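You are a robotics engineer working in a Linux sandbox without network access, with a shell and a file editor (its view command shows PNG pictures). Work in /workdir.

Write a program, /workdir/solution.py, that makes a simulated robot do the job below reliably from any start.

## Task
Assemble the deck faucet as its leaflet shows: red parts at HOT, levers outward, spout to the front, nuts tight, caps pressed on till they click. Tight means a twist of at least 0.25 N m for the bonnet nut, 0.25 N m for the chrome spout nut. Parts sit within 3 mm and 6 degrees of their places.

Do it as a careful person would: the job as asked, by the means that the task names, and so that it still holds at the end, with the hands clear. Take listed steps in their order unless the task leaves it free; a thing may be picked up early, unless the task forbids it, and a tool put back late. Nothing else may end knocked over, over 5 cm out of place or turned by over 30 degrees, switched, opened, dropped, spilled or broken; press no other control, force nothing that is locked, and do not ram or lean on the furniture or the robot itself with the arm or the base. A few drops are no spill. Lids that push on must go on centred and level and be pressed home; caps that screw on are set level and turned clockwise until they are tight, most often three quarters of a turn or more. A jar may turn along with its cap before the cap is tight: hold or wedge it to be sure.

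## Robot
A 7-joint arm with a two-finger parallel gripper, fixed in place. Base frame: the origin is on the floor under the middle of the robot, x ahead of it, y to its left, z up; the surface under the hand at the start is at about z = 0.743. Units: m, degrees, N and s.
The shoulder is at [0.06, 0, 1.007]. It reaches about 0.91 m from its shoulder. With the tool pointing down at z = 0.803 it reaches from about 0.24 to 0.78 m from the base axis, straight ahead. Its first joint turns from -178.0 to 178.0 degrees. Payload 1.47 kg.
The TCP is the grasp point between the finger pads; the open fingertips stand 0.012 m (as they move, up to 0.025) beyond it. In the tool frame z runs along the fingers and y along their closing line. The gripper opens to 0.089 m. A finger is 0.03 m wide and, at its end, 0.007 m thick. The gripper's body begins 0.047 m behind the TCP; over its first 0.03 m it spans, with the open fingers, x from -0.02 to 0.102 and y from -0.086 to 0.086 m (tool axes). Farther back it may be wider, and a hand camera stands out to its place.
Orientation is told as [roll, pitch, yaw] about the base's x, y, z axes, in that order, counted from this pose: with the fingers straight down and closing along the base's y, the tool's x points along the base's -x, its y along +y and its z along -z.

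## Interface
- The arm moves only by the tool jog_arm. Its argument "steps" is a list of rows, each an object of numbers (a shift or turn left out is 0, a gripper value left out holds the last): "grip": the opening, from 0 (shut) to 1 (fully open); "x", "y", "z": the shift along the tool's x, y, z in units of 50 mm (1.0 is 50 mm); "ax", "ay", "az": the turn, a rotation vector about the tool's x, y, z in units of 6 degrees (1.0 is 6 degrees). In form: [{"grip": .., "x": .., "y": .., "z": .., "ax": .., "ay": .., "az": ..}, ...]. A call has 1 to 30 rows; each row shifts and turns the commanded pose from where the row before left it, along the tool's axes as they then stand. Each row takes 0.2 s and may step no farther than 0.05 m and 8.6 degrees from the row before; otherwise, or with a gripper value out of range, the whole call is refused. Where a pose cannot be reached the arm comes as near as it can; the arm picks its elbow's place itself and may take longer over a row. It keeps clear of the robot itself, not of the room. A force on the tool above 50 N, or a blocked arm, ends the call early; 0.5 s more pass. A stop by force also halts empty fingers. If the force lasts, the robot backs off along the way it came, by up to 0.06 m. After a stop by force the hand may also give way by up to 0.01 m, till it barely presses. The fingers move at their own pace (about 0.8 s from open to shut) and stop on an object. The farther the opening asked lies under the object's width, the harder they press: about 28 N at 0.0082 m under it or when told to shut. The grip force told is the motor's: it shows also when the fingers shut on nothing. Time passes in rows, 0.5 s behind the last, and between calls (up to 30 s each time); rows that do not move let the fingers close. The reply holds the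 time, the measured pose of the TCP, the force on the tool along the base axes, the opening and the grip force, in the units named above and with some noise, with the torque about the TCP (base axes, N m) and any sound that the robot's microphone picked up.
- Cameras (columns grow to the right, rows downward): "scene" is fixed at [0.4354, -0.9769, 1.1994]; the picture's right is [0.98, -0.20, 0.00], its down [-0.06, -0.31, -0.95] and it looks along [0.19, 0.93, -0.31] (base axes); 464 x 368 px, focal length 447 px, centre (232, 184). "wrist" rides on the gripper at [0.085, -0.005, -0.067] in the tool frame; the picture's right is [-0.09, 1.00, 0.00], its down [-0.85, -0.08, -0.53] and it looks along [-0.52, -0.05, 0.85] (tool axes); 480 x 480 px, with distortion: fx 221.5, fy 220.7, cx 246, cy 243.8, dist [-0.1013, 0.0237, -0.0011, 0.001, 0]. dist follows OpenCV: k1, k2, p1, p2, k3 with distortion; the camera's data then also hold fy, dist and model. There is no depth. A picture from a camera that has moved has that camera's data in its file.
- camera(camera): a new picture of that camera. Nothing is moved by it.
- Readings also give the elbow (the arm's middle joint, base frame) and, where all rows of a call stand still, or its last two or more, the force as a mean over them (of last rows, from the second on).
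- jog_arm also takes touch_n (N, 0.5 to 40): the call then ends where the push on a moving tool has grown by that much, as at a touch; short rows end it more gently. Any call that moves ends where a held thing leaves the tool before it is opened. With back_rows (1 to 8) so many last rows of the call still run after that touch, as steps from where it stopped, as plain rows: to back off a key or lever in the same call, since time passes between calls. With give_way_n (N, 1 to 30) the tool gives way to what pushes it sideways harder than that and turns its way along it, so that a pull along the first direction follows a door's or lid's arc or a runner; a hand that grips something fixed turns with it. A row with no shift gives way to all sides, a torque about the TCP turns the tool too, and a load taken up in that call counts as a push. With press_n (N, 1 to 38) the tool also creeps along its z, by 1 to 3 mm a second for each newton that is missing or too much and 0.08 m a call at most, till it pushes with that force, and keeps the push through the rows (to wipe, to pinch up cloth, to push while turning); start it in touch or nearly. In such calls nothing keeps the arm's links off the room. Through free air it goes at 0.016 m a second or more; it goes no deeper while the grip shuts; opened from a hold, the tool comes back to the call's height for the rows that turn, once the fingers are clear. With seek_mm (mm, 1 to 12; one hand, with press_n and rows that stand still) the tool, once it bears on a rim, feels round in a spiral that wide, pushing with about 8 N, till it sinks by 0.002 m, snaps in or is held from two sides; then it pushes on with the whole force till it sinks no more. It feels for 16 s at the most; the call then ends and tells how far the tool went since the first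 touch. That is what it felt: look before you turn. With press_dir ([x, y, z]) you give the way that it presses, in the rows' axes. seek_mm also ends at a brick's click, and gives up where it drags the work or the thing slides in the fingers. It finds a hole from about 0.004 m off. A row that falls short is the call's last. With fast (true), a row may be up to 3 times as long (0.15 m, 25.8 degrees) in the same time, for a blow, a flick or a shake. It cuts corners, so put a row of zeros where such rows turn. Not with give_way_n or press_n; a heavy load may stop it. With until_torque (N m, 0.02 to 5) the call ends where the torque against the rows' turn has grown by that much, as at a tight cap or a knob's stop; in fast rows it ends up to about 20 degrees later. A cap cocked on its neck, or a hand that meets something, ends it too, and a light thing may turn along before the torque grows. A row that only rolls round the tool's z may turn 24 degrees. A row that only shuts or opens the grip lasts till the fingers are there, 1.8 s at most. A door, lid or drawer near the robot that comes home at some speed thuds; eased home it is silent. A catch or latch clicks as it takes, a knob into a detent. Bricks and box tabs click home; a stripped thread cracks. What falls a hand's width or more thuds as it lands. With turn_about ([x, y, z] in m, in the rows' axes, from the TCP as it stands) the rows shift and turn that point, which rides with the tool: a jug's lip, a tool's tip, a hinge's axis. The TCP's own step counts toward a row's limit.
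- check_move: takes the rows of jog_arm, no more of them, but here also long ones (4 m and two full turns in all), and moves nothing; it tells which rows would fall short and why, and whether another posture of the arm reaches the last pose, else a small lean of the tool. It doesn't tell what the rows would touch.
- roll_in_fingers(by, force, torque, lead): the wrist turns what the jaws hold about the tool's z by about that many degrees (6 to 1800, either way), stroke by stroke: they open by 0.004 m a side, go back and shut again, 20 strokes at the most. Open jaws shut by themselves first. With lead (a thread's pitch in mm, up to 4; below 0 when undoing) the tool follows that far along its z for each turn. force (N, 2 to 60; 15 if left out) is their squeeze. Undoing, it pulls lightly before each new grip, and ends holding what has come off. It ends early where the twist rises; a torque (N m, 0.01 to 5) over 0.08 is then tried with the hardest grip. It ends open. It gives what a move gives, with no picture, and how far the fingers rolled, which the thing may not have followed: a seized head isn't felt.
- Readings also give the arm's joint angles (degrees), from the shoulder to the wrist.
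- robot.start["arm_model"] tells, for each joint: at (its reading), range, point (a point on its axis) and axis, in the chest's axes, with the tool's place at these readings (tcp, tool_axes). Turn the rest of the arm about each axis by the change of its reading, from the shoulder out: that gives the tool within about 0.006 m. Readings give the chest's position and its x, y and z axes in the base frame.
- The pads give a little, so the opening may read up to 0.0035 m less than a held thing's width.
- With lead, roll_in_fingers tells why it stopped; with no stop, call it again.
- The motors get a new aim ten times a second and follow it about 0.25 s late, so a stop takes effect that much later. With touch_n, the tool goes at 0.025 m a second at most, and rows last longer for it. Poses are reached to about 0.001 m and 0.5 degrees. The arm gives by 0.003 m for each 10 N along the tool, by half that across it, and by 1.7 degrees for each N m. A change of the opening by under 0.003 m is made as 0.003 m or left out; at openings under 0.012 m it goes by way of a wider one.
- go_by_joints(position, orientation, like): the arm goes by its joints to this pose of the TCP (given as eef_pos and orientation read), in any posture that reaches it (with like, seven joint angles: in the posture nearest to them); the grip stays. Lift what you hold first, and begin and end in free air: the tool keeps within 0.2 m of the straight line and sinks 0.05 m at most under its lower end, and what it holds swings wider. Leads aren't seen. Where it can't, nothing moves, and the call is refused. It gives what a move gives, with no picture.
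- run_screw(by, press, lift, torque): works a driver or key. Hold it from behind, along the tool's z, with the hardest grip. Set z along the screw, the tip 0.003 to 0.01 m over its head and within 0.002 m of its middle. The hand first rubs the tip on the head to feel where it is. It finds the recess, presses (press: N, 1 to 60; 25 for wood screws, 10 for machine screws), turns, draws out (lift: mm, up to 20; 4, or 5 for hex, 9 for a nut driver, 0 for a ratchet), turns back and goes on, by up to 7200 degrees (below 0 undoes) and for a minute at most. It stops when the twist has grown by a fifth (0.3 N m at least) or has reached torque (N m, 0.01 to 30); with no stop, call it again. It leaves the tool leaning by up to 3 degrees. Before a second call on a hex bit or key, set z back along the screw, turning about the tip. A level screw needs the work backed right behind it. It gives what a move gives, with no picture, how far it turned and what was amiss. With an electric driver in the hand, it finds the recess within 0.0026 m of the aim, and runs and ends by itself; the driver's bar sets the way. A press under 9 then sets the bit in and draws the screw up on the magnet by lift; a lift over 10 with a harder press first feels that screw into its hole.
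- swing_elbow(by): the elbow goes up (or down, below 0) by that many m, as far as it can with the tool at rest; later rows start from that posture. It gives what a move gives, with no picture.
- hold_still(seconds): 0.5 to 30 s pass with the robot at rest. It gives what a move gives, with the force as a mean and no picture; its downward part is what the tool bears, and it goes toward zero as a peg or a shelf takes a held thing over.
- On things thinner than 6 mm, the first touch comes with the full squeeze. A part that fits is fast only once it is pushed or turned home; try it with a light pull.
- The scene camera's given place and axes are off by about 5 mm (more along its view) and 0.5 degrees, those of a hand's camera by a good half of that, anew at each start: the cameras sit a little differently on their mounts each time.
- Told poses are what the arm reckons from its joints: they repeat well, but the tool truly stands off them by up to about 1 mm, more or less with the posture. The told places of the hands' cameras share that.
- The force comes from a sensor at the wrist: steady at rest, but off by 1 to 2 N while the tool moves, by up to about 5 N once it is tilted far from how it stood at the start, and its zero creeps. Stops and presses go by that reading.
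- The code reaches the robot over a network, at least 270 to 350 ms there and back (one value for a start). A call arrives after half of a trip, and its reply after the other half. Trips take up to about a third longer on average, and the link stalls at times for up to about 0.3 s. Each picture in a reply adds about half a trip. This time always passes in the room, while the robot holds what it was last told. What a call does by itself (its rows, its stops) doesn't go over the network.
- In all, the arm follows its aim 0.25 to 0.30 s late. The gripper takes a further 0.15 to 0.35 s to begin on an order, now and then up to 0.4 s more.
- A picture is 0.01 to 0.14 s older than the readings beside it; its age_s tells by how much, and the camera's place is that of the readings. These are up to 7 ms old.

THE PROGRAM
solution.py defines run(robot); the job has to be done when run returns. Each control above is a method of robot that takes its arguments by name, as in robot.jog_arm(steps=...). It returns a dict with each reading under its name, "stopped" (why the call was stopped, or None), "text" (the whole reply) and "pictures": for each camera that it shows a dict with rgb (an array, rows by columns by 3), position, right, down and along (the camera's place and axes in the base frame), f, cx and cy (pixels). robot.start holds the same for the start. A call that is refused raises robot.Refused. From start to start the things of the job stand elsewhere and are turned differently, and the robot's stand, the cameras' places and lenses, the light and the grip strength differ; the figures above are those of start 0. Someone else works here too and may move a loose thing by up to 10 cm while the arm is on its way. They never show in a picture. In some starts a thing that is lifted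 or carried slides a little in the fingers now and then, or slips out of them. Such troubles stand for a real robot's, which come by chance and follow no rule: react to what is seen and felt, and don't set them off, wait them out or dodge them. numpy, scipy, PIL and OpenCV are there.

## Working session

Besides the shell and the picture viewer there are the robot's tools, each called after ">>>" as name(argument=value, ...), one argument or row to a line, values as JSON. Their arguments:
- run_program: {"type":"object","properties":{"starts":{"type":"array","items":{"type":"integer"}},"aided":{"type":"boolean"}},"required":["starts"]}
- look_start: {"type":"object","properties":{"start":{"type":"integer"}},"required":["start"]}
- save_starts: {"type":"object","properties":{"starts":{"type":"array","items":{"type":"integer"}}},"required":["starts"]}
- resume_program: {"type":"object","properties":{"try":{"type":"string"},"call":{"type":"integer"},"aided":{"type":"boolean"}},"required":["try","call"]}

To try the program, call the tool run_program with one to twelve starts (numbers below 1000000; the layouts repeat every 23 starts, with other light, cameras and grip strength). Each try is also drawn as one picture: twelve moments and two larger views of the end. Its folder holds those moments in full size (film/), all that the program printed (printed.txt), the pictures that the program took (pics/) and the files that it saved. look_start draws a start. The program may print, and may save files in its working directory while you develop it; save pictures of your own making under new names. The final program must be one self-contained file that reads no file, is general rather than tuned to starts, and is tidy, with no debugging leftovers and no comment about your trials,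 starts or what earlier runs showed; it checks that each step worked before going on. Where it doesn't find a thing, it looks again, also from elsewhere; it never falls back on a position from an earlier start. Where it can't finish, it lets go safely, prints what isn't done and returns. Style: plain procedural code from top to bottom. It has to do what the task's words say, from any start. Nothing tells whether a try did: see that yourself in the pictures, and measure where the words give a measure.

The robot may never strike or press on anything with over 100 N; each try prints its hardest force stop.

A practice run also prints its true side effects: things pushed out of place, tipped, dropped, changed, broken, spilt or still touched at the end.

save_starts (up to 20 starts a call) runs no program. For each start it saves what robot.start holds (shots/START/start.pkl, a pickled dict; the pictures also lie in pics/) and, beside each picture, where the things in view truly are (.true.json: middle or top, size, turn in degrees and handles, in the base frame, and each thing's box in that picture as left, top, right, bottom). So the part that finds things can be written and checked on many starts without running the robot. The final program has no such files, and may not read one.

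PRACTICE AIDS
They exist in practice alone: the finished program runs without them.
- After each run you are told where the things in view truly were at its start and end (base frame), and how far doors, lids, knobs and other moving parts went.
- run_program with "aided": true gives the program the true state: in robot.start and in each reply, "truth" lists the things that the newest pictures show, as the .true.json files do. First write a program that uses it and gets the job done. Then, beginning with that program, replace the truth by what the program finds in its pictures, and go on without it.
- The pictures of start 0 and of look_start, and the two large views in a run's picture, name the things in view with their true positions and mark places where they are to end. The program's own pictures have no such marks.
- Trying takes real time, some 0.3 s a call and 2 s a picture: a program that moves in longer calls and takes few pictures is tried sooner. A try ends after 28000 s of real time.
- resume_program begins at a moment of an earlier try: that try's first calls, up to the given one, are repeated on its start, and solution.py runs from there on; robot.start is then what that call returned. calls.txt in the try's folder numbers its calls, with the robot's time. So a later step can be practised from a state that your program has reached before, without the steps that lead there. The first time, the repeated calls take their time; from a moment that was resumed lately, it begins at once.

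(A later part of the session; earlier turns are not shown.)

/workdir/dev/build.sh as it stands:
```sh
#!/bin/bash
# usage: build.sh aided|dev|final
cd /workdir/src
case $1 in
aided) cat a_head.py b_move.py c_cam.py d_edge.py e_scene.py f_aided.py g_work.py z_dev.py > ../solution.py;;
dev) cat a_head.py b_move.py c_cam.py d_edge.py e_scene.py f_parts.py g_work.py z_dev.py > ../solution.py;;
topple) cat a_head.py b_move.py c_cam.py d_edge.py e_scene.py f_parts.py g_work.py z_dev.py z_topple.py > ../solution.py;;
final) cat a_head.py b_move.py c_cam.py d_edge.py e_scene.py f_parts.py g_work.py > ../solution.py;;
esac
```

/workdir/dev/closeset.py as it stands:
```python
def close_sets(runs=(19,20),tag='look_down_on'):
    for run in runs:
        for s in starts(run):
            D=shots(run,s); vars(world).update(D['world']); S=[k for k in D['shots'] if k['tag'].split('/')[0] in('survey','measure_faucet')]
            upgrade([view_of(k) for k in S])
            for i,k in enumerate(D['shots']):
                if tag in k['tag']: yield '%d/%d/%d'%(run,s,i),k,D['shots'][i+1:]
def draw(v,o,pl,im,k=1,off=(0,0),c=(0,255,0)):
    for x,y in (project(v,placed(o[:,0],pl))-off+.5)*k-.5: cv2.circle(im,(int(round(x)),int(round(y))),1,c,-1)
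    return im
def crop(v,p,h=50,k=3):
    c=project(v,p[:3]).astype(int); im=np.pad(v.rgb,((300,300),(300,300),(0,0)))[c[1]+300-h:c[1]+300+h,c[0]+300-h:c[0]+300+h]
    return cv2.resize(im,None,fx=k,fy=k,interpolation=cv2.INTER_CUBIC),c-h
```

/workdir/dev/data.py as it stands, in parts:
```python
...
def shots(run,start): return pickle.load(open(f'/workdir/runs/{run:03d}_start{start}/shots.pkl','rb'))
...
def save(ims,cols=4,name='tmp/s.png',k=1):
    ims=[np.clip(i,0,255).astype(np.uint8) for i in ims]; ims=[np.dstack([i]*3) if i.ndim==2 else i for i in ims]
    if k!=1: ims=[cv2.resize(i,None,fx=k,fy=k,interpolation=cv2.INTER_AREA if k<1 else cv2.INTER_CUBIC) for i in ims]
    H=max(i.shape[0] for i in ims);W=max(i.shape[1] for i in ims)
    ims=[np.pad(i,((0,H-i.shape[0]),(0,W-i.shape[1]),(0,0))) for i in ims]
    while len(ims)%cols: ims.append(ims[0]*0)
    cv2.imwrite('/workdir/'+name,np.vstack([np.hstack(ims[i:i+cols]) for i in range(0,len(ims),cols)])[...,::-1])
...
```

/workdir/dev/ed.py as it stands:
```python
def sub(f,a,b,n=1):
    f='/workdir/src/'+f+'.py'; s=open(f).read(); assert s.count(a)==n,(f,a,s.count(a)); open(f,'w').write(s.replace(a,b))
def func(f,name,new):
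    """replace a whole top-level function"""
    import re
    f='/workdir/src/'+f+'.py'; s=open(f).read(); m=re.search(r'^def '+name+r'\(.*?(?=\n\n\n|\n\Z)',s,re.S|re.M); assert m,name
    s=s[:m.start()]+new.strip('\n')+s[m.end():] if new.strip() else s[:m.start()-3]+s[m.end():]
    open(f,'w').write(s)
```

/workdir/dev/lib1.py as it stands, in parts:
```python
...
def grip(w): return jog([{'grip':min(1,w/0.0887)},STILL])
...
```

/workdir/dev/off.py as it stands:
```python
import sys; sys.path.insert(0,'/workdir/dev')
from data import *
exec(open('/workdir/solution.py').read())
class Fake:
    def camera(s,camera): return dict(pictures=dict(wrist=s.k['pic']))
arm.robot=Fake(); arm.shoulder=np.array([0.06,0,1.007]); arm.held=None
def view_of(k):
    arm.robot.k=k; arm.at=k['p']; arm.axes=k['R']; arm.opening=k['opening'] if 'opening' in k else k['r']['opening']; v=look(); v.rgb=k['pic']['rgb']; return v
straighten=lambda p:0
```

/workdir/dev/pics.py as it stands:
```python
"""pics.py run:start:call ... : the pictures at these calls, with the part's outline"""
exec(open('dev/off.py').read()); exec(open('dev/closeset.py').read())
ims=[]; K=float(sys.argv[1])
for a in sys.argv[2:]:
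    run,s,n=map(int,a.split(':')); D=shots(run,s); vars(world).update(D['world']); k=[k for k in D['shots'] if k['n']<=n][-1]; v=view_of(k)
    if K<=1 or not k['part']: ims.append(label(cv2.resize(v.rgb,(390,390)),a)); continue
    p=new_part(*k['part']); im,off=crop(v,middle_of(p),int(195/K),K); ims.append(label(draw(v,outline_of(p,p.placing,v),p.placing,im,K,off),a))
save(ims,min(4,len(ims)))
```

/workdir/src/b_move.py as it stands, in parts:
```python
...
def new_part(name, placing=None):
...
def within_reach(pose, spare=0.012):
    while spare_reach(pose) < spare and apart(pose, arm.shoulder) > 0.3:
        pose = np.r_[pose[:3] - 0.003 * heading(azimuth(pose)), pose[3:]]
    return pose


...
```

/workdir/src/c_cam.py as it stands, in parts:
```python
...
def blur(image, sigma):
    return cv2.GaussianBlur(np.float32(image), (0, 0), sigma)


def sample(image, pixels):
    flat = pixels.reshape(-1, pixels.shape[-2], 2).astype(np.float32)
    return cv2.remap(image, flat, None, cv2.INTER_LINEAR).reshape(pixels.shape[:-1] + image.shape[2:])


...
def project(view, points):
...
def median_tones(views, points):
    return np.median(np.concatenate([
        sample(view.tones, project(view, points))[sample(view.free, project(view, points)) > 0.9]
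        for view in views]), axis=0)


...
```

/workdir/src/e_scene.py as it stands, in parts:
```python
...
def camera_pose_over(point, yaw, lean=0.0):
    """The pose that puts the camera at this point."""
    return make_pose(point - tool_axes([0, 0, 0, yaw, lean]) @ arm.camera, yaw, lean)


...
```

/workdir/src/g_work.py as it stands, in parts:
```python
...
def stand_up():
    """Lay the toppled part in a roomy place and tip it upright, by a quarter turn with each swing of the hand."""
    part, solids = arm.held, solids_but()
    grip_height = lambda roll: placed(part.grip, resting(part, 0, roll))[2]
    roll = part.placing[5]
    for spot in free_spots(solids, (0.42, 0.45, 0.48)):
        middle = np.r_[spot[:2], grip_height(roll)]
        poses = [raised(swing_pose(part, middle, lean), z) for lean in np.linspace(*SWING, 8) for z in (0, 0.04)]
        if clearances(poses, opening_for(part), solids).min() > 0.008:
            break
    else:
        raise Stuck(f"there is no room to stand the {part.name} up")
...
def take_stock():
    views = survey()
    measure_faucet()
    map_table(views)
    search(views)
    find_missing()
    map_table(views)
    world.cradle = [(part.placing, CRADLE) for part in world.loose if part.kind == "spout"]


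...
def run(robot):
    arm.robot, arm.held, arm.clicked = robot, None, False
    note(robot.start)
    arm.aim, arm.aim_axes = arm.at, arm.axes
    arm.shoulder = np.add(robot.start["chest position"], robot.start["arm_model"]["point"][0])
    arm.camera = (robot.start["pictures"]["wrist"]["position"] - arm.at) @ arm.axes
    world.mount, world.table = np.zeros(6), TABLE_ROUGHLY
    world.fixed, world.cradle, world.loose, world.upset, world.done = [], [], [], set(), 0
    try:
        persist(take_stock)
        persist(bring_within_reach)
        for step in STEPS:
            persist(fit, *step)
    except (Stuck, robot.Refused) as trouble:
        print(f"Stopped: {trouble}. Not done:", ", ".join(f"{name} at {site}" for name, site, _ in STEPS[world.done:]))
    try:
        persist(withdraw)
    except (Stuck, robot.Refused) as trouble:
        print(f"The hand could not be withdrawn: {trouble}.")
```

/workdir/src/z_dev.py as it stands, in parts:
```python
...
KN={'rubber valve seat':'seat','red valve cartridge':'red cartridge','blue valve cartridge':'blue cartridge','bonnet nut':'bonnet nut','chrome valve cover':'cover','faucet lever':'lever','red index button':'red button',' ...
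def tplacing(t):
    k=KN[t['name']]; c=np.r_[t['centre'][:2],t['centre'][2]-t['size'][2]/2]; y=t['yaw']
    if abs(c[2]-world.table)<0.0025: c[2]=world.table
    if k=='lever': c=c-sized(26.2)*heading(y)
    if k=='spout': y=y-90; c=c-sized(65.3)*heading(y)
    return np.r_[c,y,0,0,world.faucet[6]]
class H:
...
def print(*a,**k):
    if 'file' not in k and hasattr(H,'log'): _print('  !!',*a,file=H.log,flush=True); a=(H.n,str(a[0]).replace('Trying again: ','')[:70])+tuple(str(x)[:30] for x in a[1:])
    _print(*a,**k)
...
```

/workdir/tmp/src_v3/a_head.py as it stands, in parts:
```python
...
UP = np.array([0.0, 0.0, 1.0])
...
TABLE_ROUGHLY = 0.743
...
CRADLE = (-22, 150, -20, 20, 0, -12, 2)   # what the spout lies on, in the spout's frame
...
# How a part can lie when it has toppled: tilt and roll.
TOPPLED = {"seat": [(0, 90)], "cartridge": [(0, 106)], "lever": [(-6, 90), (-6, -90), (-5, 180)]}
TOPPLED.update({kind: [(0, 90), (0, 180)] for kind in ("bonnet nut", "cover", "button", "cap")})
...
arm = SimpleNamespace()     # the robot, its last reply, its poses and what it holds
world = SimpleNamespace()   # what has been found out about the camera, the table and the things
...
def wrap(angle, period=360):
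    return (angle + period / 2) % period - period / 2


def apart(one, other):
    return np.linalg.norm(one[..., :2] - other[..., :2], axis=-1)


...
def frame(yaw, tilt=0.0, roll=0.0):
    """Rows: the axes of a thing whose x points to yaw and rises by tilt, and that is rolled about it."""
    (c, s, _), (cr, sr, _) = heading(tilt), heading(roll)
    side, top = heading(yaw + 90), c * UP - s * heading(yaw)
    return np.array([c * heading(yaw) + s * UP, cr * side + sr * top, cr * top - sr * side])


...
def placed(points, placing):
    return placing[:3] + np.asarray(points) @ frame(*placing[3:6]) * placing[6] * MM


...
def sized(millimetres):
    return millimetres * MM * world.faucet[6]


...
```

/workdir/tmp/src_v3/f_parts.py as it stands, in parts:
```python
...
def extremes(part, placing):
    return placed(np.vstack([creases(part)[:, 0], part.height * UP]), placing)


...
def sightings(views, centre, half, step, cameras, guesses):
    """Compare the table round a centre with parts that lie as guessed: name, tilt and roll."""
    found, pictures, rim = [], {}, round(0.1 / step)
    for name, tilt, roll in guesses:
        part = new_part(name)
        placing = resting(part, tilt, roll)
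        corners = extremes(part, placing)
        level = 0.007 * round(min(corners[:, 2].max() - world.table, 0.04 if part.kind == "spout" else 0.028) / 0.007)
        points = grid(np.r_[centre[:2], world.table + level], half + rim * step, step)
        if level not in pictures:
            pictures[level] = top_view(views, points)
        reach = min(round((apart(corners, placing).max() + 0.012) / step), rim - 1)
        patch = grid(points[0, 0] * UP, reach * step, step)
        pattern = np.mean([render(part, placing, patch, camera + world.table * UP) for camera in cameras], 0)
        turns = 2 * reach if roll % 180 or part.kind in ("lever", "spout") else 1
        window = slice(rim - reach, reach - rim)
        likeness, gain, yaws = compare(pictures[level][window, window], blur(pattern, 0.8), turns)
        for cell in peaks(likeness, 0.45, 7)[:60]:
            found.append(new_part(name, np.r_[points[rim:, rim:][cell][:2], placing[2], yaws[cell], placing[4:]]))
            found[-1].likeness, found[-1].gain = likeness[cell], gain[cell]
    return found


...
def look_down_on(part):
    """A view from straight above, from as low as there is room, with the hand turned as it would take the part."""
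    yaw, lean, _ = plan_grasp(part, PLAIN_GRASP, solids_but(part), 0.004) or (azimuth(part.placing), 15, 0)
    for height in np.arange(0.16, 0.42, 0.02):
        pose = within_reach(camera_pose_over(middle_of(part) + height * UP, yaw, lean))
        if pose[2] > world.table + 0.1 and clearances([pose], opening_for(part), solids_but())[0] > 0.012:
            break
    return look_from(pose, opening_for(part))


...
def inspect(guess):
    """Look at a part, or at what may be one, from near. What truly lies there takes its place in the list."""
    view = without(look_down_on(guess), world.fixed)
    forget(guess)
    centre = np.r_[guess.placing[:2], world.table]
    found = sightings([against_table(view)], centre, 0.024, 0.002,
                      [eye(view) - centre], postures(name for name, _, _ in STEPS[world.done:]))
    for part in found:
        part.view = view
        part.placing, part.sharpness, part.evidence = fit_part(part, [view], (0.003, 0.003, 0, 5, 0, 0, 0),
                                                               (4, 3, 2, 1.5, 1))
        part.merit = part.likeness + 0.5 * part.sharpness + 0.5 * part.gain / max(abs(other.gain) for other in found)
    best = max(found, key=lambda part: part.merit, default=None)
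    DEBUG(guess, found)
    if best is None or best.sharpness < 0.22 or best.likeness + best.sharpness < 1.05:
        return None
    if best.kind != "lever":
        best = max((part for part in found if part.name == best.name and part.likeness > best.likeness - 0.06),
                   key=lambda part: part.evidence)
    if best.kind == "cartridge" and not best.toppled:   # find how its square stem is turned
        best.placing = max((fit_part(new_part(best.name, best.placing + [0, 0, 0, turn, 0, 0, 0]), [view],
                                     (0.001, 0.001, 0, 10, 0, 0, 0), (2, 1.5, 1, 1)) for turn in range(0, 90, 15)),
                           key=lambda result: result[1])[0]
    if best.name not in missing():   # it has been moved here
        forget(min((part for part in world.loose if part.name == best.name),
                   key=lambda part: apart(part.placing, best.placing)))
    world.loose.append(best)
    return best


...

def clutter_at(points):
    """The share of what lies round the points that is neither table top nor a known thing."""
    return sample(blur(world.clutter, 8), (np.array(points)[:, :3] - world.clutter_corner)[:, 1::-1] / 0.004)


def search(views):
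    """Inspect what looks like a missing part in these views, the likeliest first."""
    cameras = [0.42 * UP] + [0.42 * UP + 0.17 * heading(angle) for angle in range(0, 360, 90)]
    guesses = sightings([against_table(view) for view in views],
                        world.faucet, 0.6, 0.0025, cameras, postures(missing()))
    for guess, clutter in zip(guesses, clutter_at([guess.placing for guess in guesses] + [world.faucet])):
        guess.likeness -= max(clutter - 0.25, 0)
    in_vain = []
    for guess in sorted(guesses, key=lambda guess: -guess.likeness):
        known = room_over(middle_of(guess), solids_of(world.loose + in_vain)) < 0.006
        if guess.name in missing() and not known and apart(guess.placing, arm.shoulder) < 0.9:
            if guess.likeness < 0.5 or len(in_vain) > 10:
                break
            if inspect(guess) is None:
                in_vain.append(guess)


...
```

```bash
cd /workdir; grep -B1 -E 'guess (seat 0.83|blue cartridge 0.74|red button 0.90)' runs/026_start21/log.txt | grep picture | cut -d' ' -f1 | tr '\n' ' '; echo; grep -B1 guess runs/027_start16/log.txt | grep -v '^--' | paste - - | sed -E 's/ take_stock\S* picture [0-9]*//' | cut -c1-125 | head -48
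```

```text
52 64 76 96 120 144 
38	  guess red button 0.95 [ 0.522 -0.46 ] -> red button r0 m1.85 l0.97 q0.76 e23 [-1. -5.] | red button r180 m1.63 l0.97 q0.
40	  guess blue button 0.95 [ 0.422 -0.413] -> blue button r180 m1.88 l0.97 q0.83 e37 [-1. -0.] | blue button r0 m1.72 l0.95 
42	  guess spout nut 0.91 [0.742 0.122] -> spout nut r0 m1.62 l0.92 q0.62 e45 [ 1. -1.] | ring r0 m1.13 l0.69 q0.34 e11 [ 1. 
44	  guess cap 0.91 [0.622 0.165] -> cap r0 m1.83 l0.95 q0.76 e28 [-0.  2.] | cap r180 m1.51 l0.93 q0.23 e-2 [0. 2.]
46	  guess seat 0.90 [0.597 0.207] -> seat r90 m1.55 l0.94 q0.74 e25 [-6.  5.] | seat r90 m1.54 l0.94 q0.73 e23 [ 6. -6.]
48	  guess cover 0.90 [0.557 0.267] -> cover r180 m1.62 l0.84 q0.56 e78 [ 0. -3.] | cover r0 m1.27 l0.74 q0.34 e11 [-2. -2.]
50	  guess lever 0.89 [0.439 0.3  ] -> lever r0 m1.62 l0.86 q0.52 e43 [ 1. -2.] | lever r180 m1.56 l0.86 q0.48 e40 [ 1. -2.]
53	  guess lever 0.89 [ 0.407 -0.573] -> lever r0 m1.63 l0.86 q0.54 e43 [-3. -1.] | lever r180 m1.54 l0.86 q0.44 e28 [-3. -1.
55	  guess ring 0.88 [0.414 0.005] -> ring r0 m1.77 l0.89 q0.80 e65 [0. 0.] | spout nut r0 m1.40 l0.83 q0.44 e21 [-0.  0.]
57	  guess seat 0.87 [ 0.279 -0.353] -> seat r90 m1.55 l0.94 q0.76 e27 [-12.  -0.] | seat r90 m1.55 l0.93 q0.77 e28 [5. 0.]
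59	  guess ring 0.86 [0.344 0.215] -> ring r0 m1.79 l0.89 q0.79 e63 [-1.  0.] | spout nut r0 m1.45 l0.83 q0.48 e25 [-1.  0.]
61	  guess blue cartridge 0.85 [ 0.382 -0.258] -> blue cartridge r106 m1.60 l0.84 q0.51 e39 [-2. -2.] | blue button r90 m1.20
66	  guess cover 0.83 [ 0.382 -0.435] -> cover r0 m1.74 l0.89 q0.70 e54 [  9. -10.] | cover r180 m1.26 l0.76 q0.22 e-7 [11. -
68	  guess bonnet nut 0.82 [0.429 0.117] -> bonnet nut r0 m1.70 l0.86 q0.68 e50 [-1.  1.] | bonnet nut r180 m1.39 l0.81 q0.28
70	  guess spout 0.78 [ 0.332 -0.26 ] -> lever r-90 m1.18 l0.80 q0.28 e3 [13. 27.] | lever r90 m1.16 l0.78 q0.29 e4 [-2. 24.]
72	  guess spout 0.75 [ 0.147 -0.665] -> lever r-90 m1.01 l0.74 q0.18 e-10 [-22.  -2.] | cover r90 m1.01 l0.74 q0.11 e-19 [-2
74	  guess spout 0.72 [ 0.184 -0.68 ] -> spout r0 m1.26 l0.72 q0.09 e-43 [ 25. -18.] | spout r0 m1.25 l0.73 q0.11 e-39 [ -6. 
76	  guess spout 0.72 [ 0.162 -0.515] -> spout r0 m1.16 l0.71 q0.27 e6 [-26. -22.] | spout r0 m1.05 l0.67 q0.04 e-60 [-22.  2
78	  guess spout 0.71 [ 0.542 -0.725] -> spout r0 m1.04 l0.70 q0.11 e-38 [ 22. -20.] | spout r0 m1.04 l0.69 q0.08 e-47 [ -9. 
80	  guess spout 0.70 [ 0.564 -0.718] -> spout r0 m1.17 l0.72 q0.03 e-65 [  6. -23.] | lever r90 m1.03 l0.73 q0.13 e-18 [-15.
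82	  guess spout 0.70 [ 0.357 -0.113] -> cover r0 m1.34 l0.77 q0.18 e-10 [-6.  1.] | lever r0 m1.26 l0.60 q0.32 e10 [-6. -2.]
84	  guess bonnet nut 0.69 [ 0.262 -0.485] -> bonnet nut r0 m1.73 l0.88 q0.70 e56 [-9. -8.] | bonnet nut r180 m1.42 l0.83 q0.
86	  guess spout 0.67 [ 0.234 -0.69 ] -> cover r90 m1.30 l0.78 q0.23 e-1 [-23.  -9.] | cover r90 m1.26 l0.78 q0.20 e-4 [ 24. 
88	  guess spout 0.66 [ 0.194 -0.248] -> cover r90 m1.33 l0.72 q0.22 e-3 [-17.  -7.] | cover r180 m1.07 l0.67 q0.09 e-37 [-25
94	  guess spout 0.65 [0.262 0.272] -> cover r90 m1.29 l0.79 q0.09 e-18 [-24.  -3.] | lever r180 m1.15 l0.68 q0.11 e-24 [-27.
100	  guess spout 0.62 [ 0.322 -0.698] -> spout r0 m1.29 l0.71 q0.15 e-28 [  6. -20.] | spout r0 m1.27 l0.72 q0.13 e-33 [-24.
102	  guess red cartridge 0.59 [ 0.257 -0.49 ] -> 
123	  guess spout 0.72 [ 0.127 -0.745] -> spout r0 m1.23 l0.69 q0.08 e-47 [25. 14.] | spout r0 m1.17 l0.66 q0.04 e-54 [24.  1
125	  guess spout 0.71 [ 0.134 -0.678] -> spout r0 m1.28 l0.72 q0.13 e-33 [ 20. -16.] | spout r0 m1.20 l0.73 q0.13 e-33 [ -2.
127	  guess spout 0.71 [ 0.532 -0.72 ] -> cover r90 m1.08 l0.78 q0.13 e-15 [ 25. -21.] | cover r90 m1.05 l0.76 q0.10 e-19 [-1
129	  guess spout 0.68 [ 0.147 -0.723] -> spout r0 m1.17 l0.78 q0.07 e-48 [22. 11.] | spout r0 m1.12 l0.72 q0.14 e-27 [-21.  
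131	  guess spout 0.67 [ 0.357 -0.115] -> cover r0 m1.35 l0.76 q0.18 e-10 [-6.  3.] | cap r180 m1.31 l0.68 q0.28 e3 [-5.  4.]
133	  guess spout 0.61 [0.262 0.29 ] -> cover r90 m1.19 l0.64 q0.10 e-19 [-23. -23.] | spout r0 m1.08 l0.59 q0.08 e-43 [-25. 
135	  guess spout 0.57 [ 0.147 -0.543] -> spout r0 m1.14 l0.71 q0.33 e23 [-17. -20.] | spout r0 m1.12 l0.73 q0.04 e-57 [-23. 
138	  guess spout 0.52 [0.269 0.397] -> cover r90 m1.26 l0.70 q0.11 e-17 [-25. -18.] | lever r0 m0.97 l0.63 q0.13 e-17 [-23. 
157	  guess spout 0.75 [ 0.167 -0.685] -> spout r0 m1.15 l0.71 q0.04 e-60 [-17. -17.] | spout r0 m1.01 l0.72 q0.04 e-62 [ 14.
159	  guess spout 0.70 [ 0.354 -0.113] -> cover r0 m1.34 l0.77 q0.15 e-14 [-2.  4.] | lever r0 m1.22 l0.58 q0.30 e7 [-3. -2.]
161	  guess spout 0.66 [ 0.147 -0.59 ] -> spout r0 m1.09 l0.68 q0.04 e-56 [-25.  24.] | spout r0 m1.04 l0.70 q0.03 e-60 [-27.
163	  guess spout 0.61 [ 0.289 -0.695] -> cover r90 m1.09 l0.78 q0.15 e-10 [-15.  -6.] | spout r0 m1.07 l0.71 q0.15 e-26 [ 25
165	  guess spout 0.61 [ 0.179 -0.33 ] -> spout r0 m1.24 l0.72 q0.04 e-58 [-26.   7.] | spout r0 m1.10 l0.70 q0.03 e-68 [-25.
167	  guess spout 0.59 [ 0.257 -0.695] -> spout r0 m1.08 l0.77 q0.26 e2 [ 19. -16.] | cover r90 m1.08 l0.79 q0.19 e-7 [-10.  
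169	  guess spout 0.58 [ 0.467 -0.718] -> spout r0 m1.17 l0.72 q0.14 e-30 [ 17. -20.] | cover r90 m1.12 l0.78 q0.16 e-10 [ 23
172	  guess spout 0.54 [0.259 0.315] -> spout r0 m1.01 l0.67 q0.03 e-68 [-22.  23.] | spout r0 m1.00 l0.70 q0.05 e-54 [-24.  
174	  guess spout 0.54 [0.267 0.365] -> spout r0 m1.02 l0.70 q0.05 e-57 [-25.  -0.] | lever r90 m0.85 l0.68 q0.07 e-25 [-22. 
176	  guess spout 0.53 [ 0.164 -0.403] -> spout r0 m1.25 l0.72 q0.05 e-57 [-22.   4.] | lever r90 m1.04 l0.72 q0.06 e-26 [-21
178	  guess spout 0.52 [ 0.194 -0.713] -> cover r90 m1.13 l0.79 q0.16 e-7 [-22.  13.] | cover r90 m1.13 l0.78 q0.18 e-5 [-26.
196	  guess spout 0.72 [ 0.072 -0.738] -> spout r0 m1.19 l0.67 q0.07 e-48 [24.  8.] | spout r0 m1.17 l0.66 q0.02 e-68 [ -6. -
199	  guess spout 0.70 [0.912 0.022] -> 
```

```bash
cd /workdir; python3 dev/pics.py 1 26:21:52 26:21:64 26:21:76 26:21:96 27:16:70 27:16:82 27:16:131 27:16:76;  grep -B1 guess runs/027_start16/log.txt | grep -v '^--' | paste - - | sed -E 's/ take_stock\S* picture [0-9]*//' | tail -n +28 | awk '{for(i=1;i<=NF;i++) if($i ~ /^q0/){q=substr($i,2); l=substr($(i-1),2); if(q>=0.22&&q+l>=1.05) print substr($0,1,100); break}}'
```

```text
206	  guess spout 0.66 [0.864 0.327] -> cover r90 m1.45 l0.74 q0.42 e15 [-28.  28.] | spout r0 m1.03
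314	  guess spout 0.57 [ 0.132 -0.625] -> lever r-90 m1.00 l0.73 q0.32 e8 [-4. -3.] | spout r0 m0.98
336	  guess spout 0.79 [ 0.332 -0.258] -> lever r-90 m1.49 l0.80 q0.43 e20 [ 9. 20.] | lever r90 m1.
```

View /workdir/tmp/s.png

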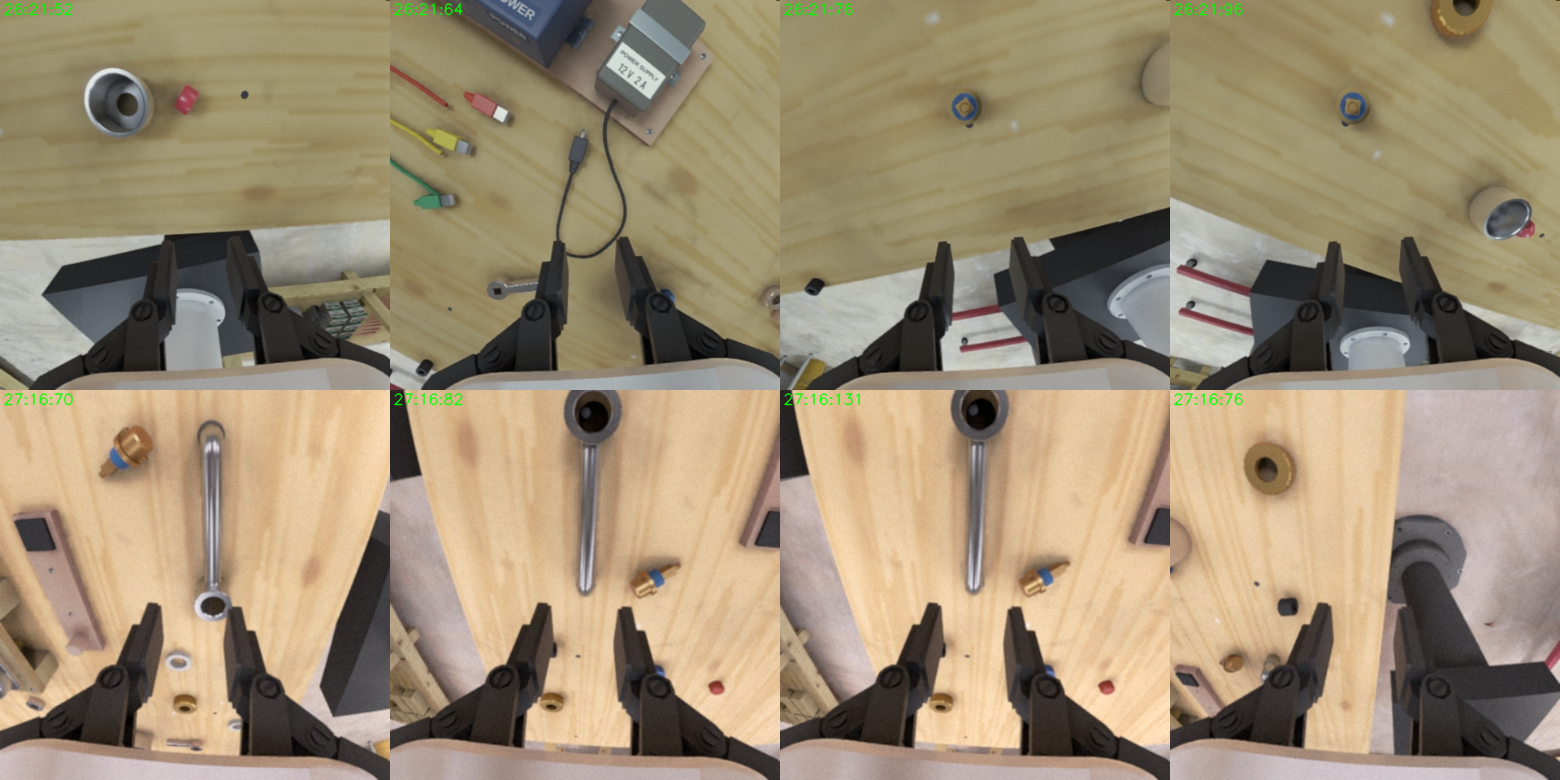

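```bash
cd /workdir; cat dev/sets.py dev/closeset.py; python3 - <<'EOF'
import re,glob,collections,numpy as np
S=collections.defaultdict(list)
for f in glob.glob('/workdir/runs/02[1-3]_start*/log.txt'):
    for m in re.finditer(r'guess .*? -> (.*?) r(\S+) m\S+ l(\S+) q(\S+)',open(f).read()):
        S[m[1]+m[2]].append((float(m[3]),float(m[4])))
for k,v in sorted(S.items()):
    v=np.array(v); print(k,len(v),'l',np.sort(v[:,0])[:3],np.median(v[:,0]),'q',np.sort(v[:,1])[:3],np.median(v[:,1]),'sum',np.sort(v.sum(1))[:3])
EOF
```

```text
def survey_sets(runs=(16,19,20)):
    """yields (label, shots of the survey, true parts) with world set up"""
    W=pickle.load(open('/workdir/tmp/w16.pkl','rb'))
    for run in runs:
        for s in starts(run):
            D=shots(run,s)
            if run==16: vars(world).update(W[s]); S=D[3:13]; T=tparts(D)
            else:
                vars(world).update(D['world']); S=[k for k in D['shots'] if k['tag'].split('/')[0] in('survey','measure_faucet')]; T=tparts(S)
            if not any(t['kind']=='cap' for t in T) and run!=16:
                T+=[tpart(t) for k in D['shots'] for t in k['truth'] if 'dome' in t['name']][:1]
            yield '%d/%d'%(run,s),S,T
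def upgrade(V):
    """old 6-number placings to 7"""
    if len(world.faucet)==6:
        up=lambda p:np.r_[p[:5],0,p[5]]
        world.faucet=up(world.faucet); world.fixed=[(up(p),b) for p,b in world.fixed]; world.fixed[0]=(world.fixed[0][0],STAND)
        world.paper=median_tones(V,placed([(0.52*z,y,z) for z in range(20,200,10) for y in range(-180,181,20)],world.fixed[4][0]))
    world.parts=[]
NAMES=list(dict.fromkeys(n for n,_,_ in STEPS))
def close_sets(runs=(19,20),tag='look_down_on'):
    for run in runs:
        for s in starts(run):
            D=shots(run,s); vars(world).update(D['world']); S=[k for k in D['shots'] if k['tag'].split('/')[0] in('survey','measure_faucet')]
            upgrade([view_of(k) for k in S])
            for i,k in enumerate(D['shots']):
                if tag in k['tag']: yield '%d/%d/%d'%(run,s,i),k,D['shots'][i+1:]
def draw(v,o,pl,im,k=1,off=(0,0),c=(0,255,0)):
    for x,y in (project(v,placed(o[:,0],pl))-off+.5)*k-.5: cv2.circle(im,(int(round(x)),int(round(y))),1,c,-1)
    return im
def crop(v,p,h=50,k=3):
    c=project(v,p[:3]).astype(int); im=np.pad(v.rgb,((300,300),(300,300),(0,0)))[c[1]+300-h:c[1]+300+h,c[0]+300-h:c[0]+300+h]
    return cv2.resize(im,None,fx=k,fy=k,interpolation=cv2.INTER_CUBIC),c-h
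blue button0 18 l [0.96 0.97 0.97] 0.98 q [0.65 0.65 0.66] 0.75 sum [1.63 1.64 1.65]
blue cartridge0 33 l [0.71 0.71 0.71] 0.82 q [0.52 0.53 0.55] 0.59 sum [1.26 1.26 1.29]
bonnet nut0 56 l [0.83 0.84 0.84] 0.9 q [0.46 0.47 0.5 ] 0.74 sum [1.38 1.4  1.41]
bonnet nut180 2 l [0.86 0.87] 0.865 q [0.55 0.56] 0.555 sum [1.41 1.43]
cap0 23 l [0.93 0.93 0.93] 0.95 q [0.64 0.64 0.65] 0.72 sum [1.57 1.58 1.58]
cover0 54 l [0.8  0.8  0.81] 0.86 q [0.6  0.62 0.62] 0.705 sum [1.46 1.47 1.47]
lever0 64 l [0.79 0.79 0.8 ] 0.86 q [0.47 0.47 0.49] 0.59 sum [1.33 1.34 1.34]
red button0 21 l [0.92 0.92 0.93] 0.97 q [0.65 0.68 0.7 ] 0.73 sum [1.63 1.65 1.66]
red cartridge0 38 l [0.79 0.8  0.8 ] 0.9 q [0.4  0.41 0.41] 0.59 sum [1.28 1.3  1.32]
ring0 42 l [0.86 0.86 0.87] 0.91 q [0.74 0.75 0.75] 0.79 sum [1.61 1.62 1.64]
seat0 57 l [0.52 0.84 0.85] 0.89 q [0.5  0.66 0.67] 0.74 sum [1.02 1.53 1.54]
spout nut0 21 l [0.89 0.89 0.9 ] 0.92 q [0.56 0.57 0.57] 0.62 sum [1.47 1.47 1.48]
spout0 16 l [0.74 0.74 0.75] 0.8 q [0.46 0.46 0.47] 0.54 sum [1.26 1.27 1.28]
```

```bash
cd /workdir; grep -n "def untwist" -A8 src/b_move.py; grep -n "middle_of\|centre_of" src/*.py | cut -c1-150; ls runs | tail -4
```

```text
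233:def untwist(limit):
234-    """The elbow and the wrist wander in the course of many moves: bring them back, high over the table."""
235-    joints = arm.reply["joint angles"]
236-    if max(abs(joints[2]), abs(joints[4])) > limit or joints[5] < 0:
237-        travel(lookout(azimuth(arm.pose), 0.5, arm.pose[4]), slack=0.1)
238-        straighten(lookout(azimuth(arm.pose), 0.5, 0))
src/f_parts.py:143:def middle_of(part):
src/f_parts.py:151:        pose = within_reach(camera_pose_over(middle_of(part) + height * UP, yaw, lean))
src/f_parts.py:213:        known = room_over(middle_of(guess), solids_of(world.loose + in_vain)) < 0.006
024_start19
025_start19
026_start21
027_start16
```

```bash
cd /workdir; python3 - <<'EOF'
exec(open('dev/ed.py').read())
func('f_parts','resting','''
def middle_of(part):
    return placed(((np.max([bar[1] for bar in part.bars] + [part.radius]) - part.radius) / 2, 0, part.height / 2),
                  part.placing)


def resting(name, tilt, roll):
    """A part that lies so with its middle over the table's origin. A level spout lies on its cradle."""
    part = new_part(name, np.array([0, 0, 0, 0, tilt, roll, world.faucet[6]]))
    ground = world.table - sized(CRADLE[5]) * (name == "spout" and tilt == 0)
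    part.placing[:3] = np.r_[-middle_of(part)[:2], ground - extremes(part, part.placing)[:, 2].min()]
    return part
''')
s=open('src/f_parts.py').read()
a='''def middle_of(part):
    return placed((part.grip[0] / 2, 0, part.height / 2), part.placing)


'''
assert a in s; open('src/f_parts.py','w').write(s.replace(a,''))
sub('f_parts','''    for height in np.arange(0.16, 0.42, 0.02):
        pose = within_reach(camera_pose_over(middle_of(part) + height * UP, yaw, lean))
''','''    target = placed((part.grip[0] / 2, 0, part.height / 2), part.placing)
    for height in np.arange(0.16, 0.42, 0.02):
        pose = within_reach(camera_pose_over(target + height * UP, yaw, lean))
''')
sub('f_parts','''    for name, tilt, roll in guesses:
        part = new_part(name)
        placing = resting(part, tilt, roll)
        corners = extremes(part, placing)
''','''    for guess in guesses:
        part = resting(*guess)
        placing, corners = part.placing, extremes(part, part.placing)
''')
sub('f_parts','apart(corners, placing).max()','apart(corners, middle_of(part)).max()')
sub('f_parts','''            found.append(new_part(name, np.r_[points[rim:, rim:][cell][:2], placing[2], yaws[cell], placing[4:]]))
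''','''            foot = points[rim:, rim:][cell] * [1, 1, 0] + placing[:3] @ frame(float(yaws[cell]))
            found.append(new_part(part.name, np.r_[foot, yaws[cell], placing[4:]]))
''')
sub('f_parts','centre = np.r_[guess.placing[:2], world.table]','centre = np.r_[middle_of(guess)[:2], world.table]')
sub('f_parts','best.sharpness < 0.22 or best.likeness + best.sharpness < 1.05','best.sharpness < 0.28 or best.likeness + best.sharpness < 1.1')
sub('g_work','placed(part.grip, resting(part, 0, roll))[2]','placed(part.grip, resting(part.name, 0, roll).placing)[2]')
sub('a_head','''"lever": [(-6, 90), (-6, -90), (-5, 180)]}''','''"lever": [(-6, 90), (-6, -90), (-5, 180)], "spout": [(-2, 0)]}''')
func('f_parts','clutter_at','''
def clutter_at(points, spread=0.032):
    """The share of what lay round the points that was neither table top nor a known thing."""
    return sample(blur(world.clutter, spread / 0.004), (points[:, :3] - world.clutter_corner)[:, 1::-1] / 0.004)
''')
sub('f_parts','''    for guess, clutter in zip(guesses, clutter_at([guess.placing for guess in guesses] + [world.faucet])):
        guess.likeness -= max(clutter - 0.25, 0)
''','''    middles = np.array([middle_of(guess) for guess in guesses] + [world.faucet[:3]])
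    for guess, around, there in zip(guesses, clutter_at(middles), clutter_at(middles, 0.006)):
        guess.likeness -= max(around - 0.25, 0) + 0.5 * there * world.stocked
''')
sub('g_work','''    world.cradle = [(part''','''    world.stocked = True
    world.cradle = [(part''')
sub('g_work','''    world.mount, world.table = np.zeros(6), TABLE_ROUGHLY
''','''    world.mount, world.table, world.stocked = np.zeros(6), TABLE_ROUGHLY, False
''')
EOF
dev/build.sh dev
cat > dev/reinspect.py <<'EOF'
"""reinspect.py run:start[:calls,..] : run inspect again on the stored close views"""
exec(open('dev/off.py').read())
import collections
R=collections.defaultdict(list)
def DEBUG(g,f): H.found=sorted(f,key=lambda p:-p.merit)
for a in sys.argv[1:]:
    a=a.split(':'); run,s=int(a[0]),int(a[1]); D=shots(run,s); vars(world).update(D['world']); arm.shoulder=D['arm']['shoulder']
    world.fixed=world.fixed[:7]; world.done=0
    for k in D['shots']:
        if 'look_down_on' not in k['tag'] or (len(a)>2 and str(k['n']) not in a[2].split(',')): continue
        if len(a)==2 and k['part'][0] not in ('lever','spout'): continue
        world.loose=[]; v=view_of(k); look_down_on=lambda g:v; b=inspect(new_part(*k['part']))
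        T=[t for t in k['truth'] if b and KN.get(t['name'])==b.name]; e=''
        if T:
            p=min((tplacing(t) for t in T),key=lambda p:apart(p,b.placing)); e='err %s %.0f'%(((b.placing-p)[:3]*1000).round(1),wrap(b.placing[3]-p[3]))
        print(run,s,k['n'],k['part'][0],'->',b and b.name,' | '.join('%s t%d r%d m%.2f l%.2f q%.2f'%(p.name,*p.placing[4:6],p.merit,p.likeness,p.sharpness) for p in ([b] if b else [])+[p for p in H.found if p is not b][:1]),e)
EOF
time python3 dev/reinspect.py 26:21:76,96,120,42,48,56 27:16:70,82,131,61,50,53,206,314 23:3 23:6 | cut -c1-150
```

```text
Traceback (most recent call last):
  File "/workdir/dev/reinspect.py", line 12, in <module>
    world.loose=[]; v=view_of(k); look_down_on=lambda g:v; b=inspect(new_part(*k['part']))
                                                             ~~~~~~~^^^^^^^^^^^^^^^^^^^^^^
  File "<string>", line 873, in inspect
  File "<string>", line 808, in sightings
NameError: name 'roll' is not defined

real	0m1.692s
user	0m0.588s
sys	0m0.316s
```

```bash
cd /workdir; python3 - <<'EOF'
exec(open('dev/ed.py').read())
sub('f_parts','if roll % 180 or part.kind','if placing[5] % 180 or part.kind')
EOF
dev/build.sh dev
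time python3 dev/reinspect.py 26:21:76,96,120,42,48,56 27:16:70,82,131,61,50,53,206,314 23:3 23:6 | cut -c1-150
```

```text
26 21 42 seat -> seat seat t0 r90 m1.51 l0.92 q0.74 | cap t0 r90 m1.15 l0.88 q0.19 
26 21 48 lever -> lever lever t0 r0 m1.70 l0.88 q0.64 | lever t-5 r180 m1.66 l0.88 q0.62 
26 21 56 spout nut -> ring ring t0 r0 m1.81 l0.90 q0.82 | spout nut t0 r0 m1.50 l0.84 q0.51 
26 21 76 blue cartridge -> blue cartridge blue cartridge t0 r0 m1.34 l0.76 q0.57 | seat t0 r0 m1.04 l0.56 q0.48 
26 21 96 blue cartridge -> blue cartridge blue cartridge t0 r0 m1.27 l0.74 q0.57 | seat t0 r0 m1.04 l0.56 q0.49 
26 21 120 blue cartridge -> blue cartridge blue cartridge t0 r0 m1.27 l0.74 q0.54 | seat t0 r0 m1.06 l0.57 q0.50 
27 16 50 lever -> lever lever t0 r0 m1.60 l0.86 q0.49 | lever t-5 r180 m1.56 l0.86 q0.48 err [ 0.9 -0.3  0. ] -0
27 16 53 lever -> lever lever t0 r0 m1.54 l0.86 q0.50 | lever t-5 r180 m1.47 l0.86 q0.45 err [ 0.3 -0.8  0. ] -1
27 16 61 blue cartridge -> blue cartridge blue cartridge t0 r106 m1.61 l0.86 q0.50 | blue button t0 r90 m1.32 l0.82 q0.27 err [-25.8 -10.4  34.3] 180
27 16 70 spout -> spout spout t-2 r0 m1.49 l0.77 q0.52 | lever t-6 r90 m1.23 l0.80 q0.40 err [0.8 0.9 0.6] 0
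27 16 82 spout -> spout spout t-2 r0 m1.47 l0.69 q0.56 | lever t-6 r90 m1.26 l0.82 q0.31 err [0.4 1.  0.6] -2
27 16 131 spout -> spout spout t-2 r0 m1.37 l0.67 q0.55 | lever t-6 r90 m1.19 l0.82 q0.26 err [0.3 0.8 0.6] -2
27 16 206 spout -> None cover t0 r90 m1.40 l0.74 q0.35 
27 16 314 spout -> None spout t0 r0 m1.22 l0.61 q0.32 
23 3 52 lever -> lever lever t0 r0 m1.68 l0.86 q0.63 | cap t0 r0 m1.32 l0.74 q0.69 err [ 0.2 -1.2  0. ] -2
23 3 56 lever -> lever lever t0 r0 m1.42 l0.79 q0.58 | cap t0 r0 m1.21 l0.72 q0.70 err [-0.5 -0.2  0. ] -1
23 3 62 spout -> spout spout t0 r0 m1.49 l0.67 q0.64 | lever t0 r0 m1.03 l0.66 q0.32 err [0.4 0.2 0.5] -1
23 3 124 lever -> lever lever t0 r0 m1.46 l0.80 q0.60 | cap t0 r0 m1.24 l0.73 q0.71 err [-0.7 -0.2  0. ] -1
23 3 317 lever -> lever lever t0 r0 m1.67 l0.86 q0.62 | cap t0 r0 m1.31 l0.73 q0.69 err [-0.1 -1.4  0. ] 0
23 3 330 lever -> lever lever t0 r0 m1.60 l0.80 q0.61 | cap t0 r0 m1.44 l0.75 q0.74 err [ 0.3 -0.6  0. ] -1
23 6 52 lever -> lever lever t0 r0 m1.69 l0.86 q0.65 | cap t0 r0 m1.41 l0.81 q0.69 err [0.2 1.3 0. ] -1
23 6 58 spout -> spout spout t0 r0 m1.41 l0.68 q0.59 | lever t0 r0 m1.09 l0.71 q0.32 err [-0.1  1.7  0.8] -1
23 6 62 lever -> lever lever t0 r0 m1.51 l0.87 q0.60 | cap t0 r0 m1.22 l0.76 q0.61 err [-0.2  0.7  0. ] -0
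23 6 97 lever -> lever lever t0 r0 m1.68 l0.86 q0.64 | cap t0 r0 m1.45 l0.82 q0.71 err [0.3 1.2 0. ] -1
23 6 286 lever -> lever lever t0 r0 m1.51 l0.87 q0.61 | cap t0 r0 m1.21 l0.75 q0.62 err [-0.4  0.4  0. ] -0
23 6 299 lever -> lever lever t0 r0 m1.56 l0.86 q0.62 | cap t0 r0 m1.44 l0.81 q0.77 err [1.  1.2 0. ] -1
23 6 368 spout -> spout spout t0 r0 m1.37 l0.67 q0.59 | lever t0 r0 m1.08 l0.70 q0.35 err [0.1 1.3 0.8] -1
real	0m38.539s
user	0m37.596s
sys	0m0.762s
```

```bash
cd /workdir; cat > tmp/t.py <<'EOF'
exec(open('dev/off.py').read())
ims=[]
for run,s in ((23,3),(23,6),(22,1),(21,0),(23,5),(23,22)):
    D=shots(run,s); vars(world).update(D['world']); pl=world.cradle[0][0]
    k=[k for k in D['shots'] if 'look_down_on' in k['tag'] and k['part'][0]=='spout'][0]; v=view_of(k)
    X,Y=np.meshgrid(np.arange(-40,170,0.3),np.arange(-35,35,0.3)); P=placed(np.stack([X,Y,0*X],-1),pl)
    im=sample(v.rgb,project(v,P)).copy()
    for x in range(-40,170,10): im[:4 if x%50 else 12,int((x+40)/.3)]=0
    ims.append(im)
    board=placed([(x,y,0) for x in range(30,100,4) for y in (-15,15)],pl); pad=placed([(x,y,2) for x in range(122,142,2) for y in (-12.5,12.5)],pl)
    print(run,s,median_tones([v],board)-world.paper,median_tones([v],pad)-world.paper,world.wood-world.paper)
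save(ims,2)
EOF
python3 tmp/t.py
```

```text
23 3 [-0.3389  0.1861  0.2993] [-1.199   0.0005 -0.0186] [-0.2971  0.0696  0.2536]
23 6 [-0.1043  0.1049  0.3287] [-1.023  -0.013  -0.0795] [0.0605 0.0918 0.2423]
22 1 [-0.3125  0.1872  0.1835] [-1.2404  0.0112 -0.0202] [-0.1485  0.1049  0.2566]
21 0 [-0.3664  0.1542  0.2468] [-1.2406  0.01   -0.0365] [-0.1442  0.1598  0.2132]
23 5 [-0.2638  0.1265  0.1777] [-0.5496  0.0999  0.1567] [-0.0877  0.1328  0.243 ]
23 22 [-0.1472  0.1045  0.2386] [-0.5996  0.0571  0.0724] [-0.1417  0.1077  0.1951]
```

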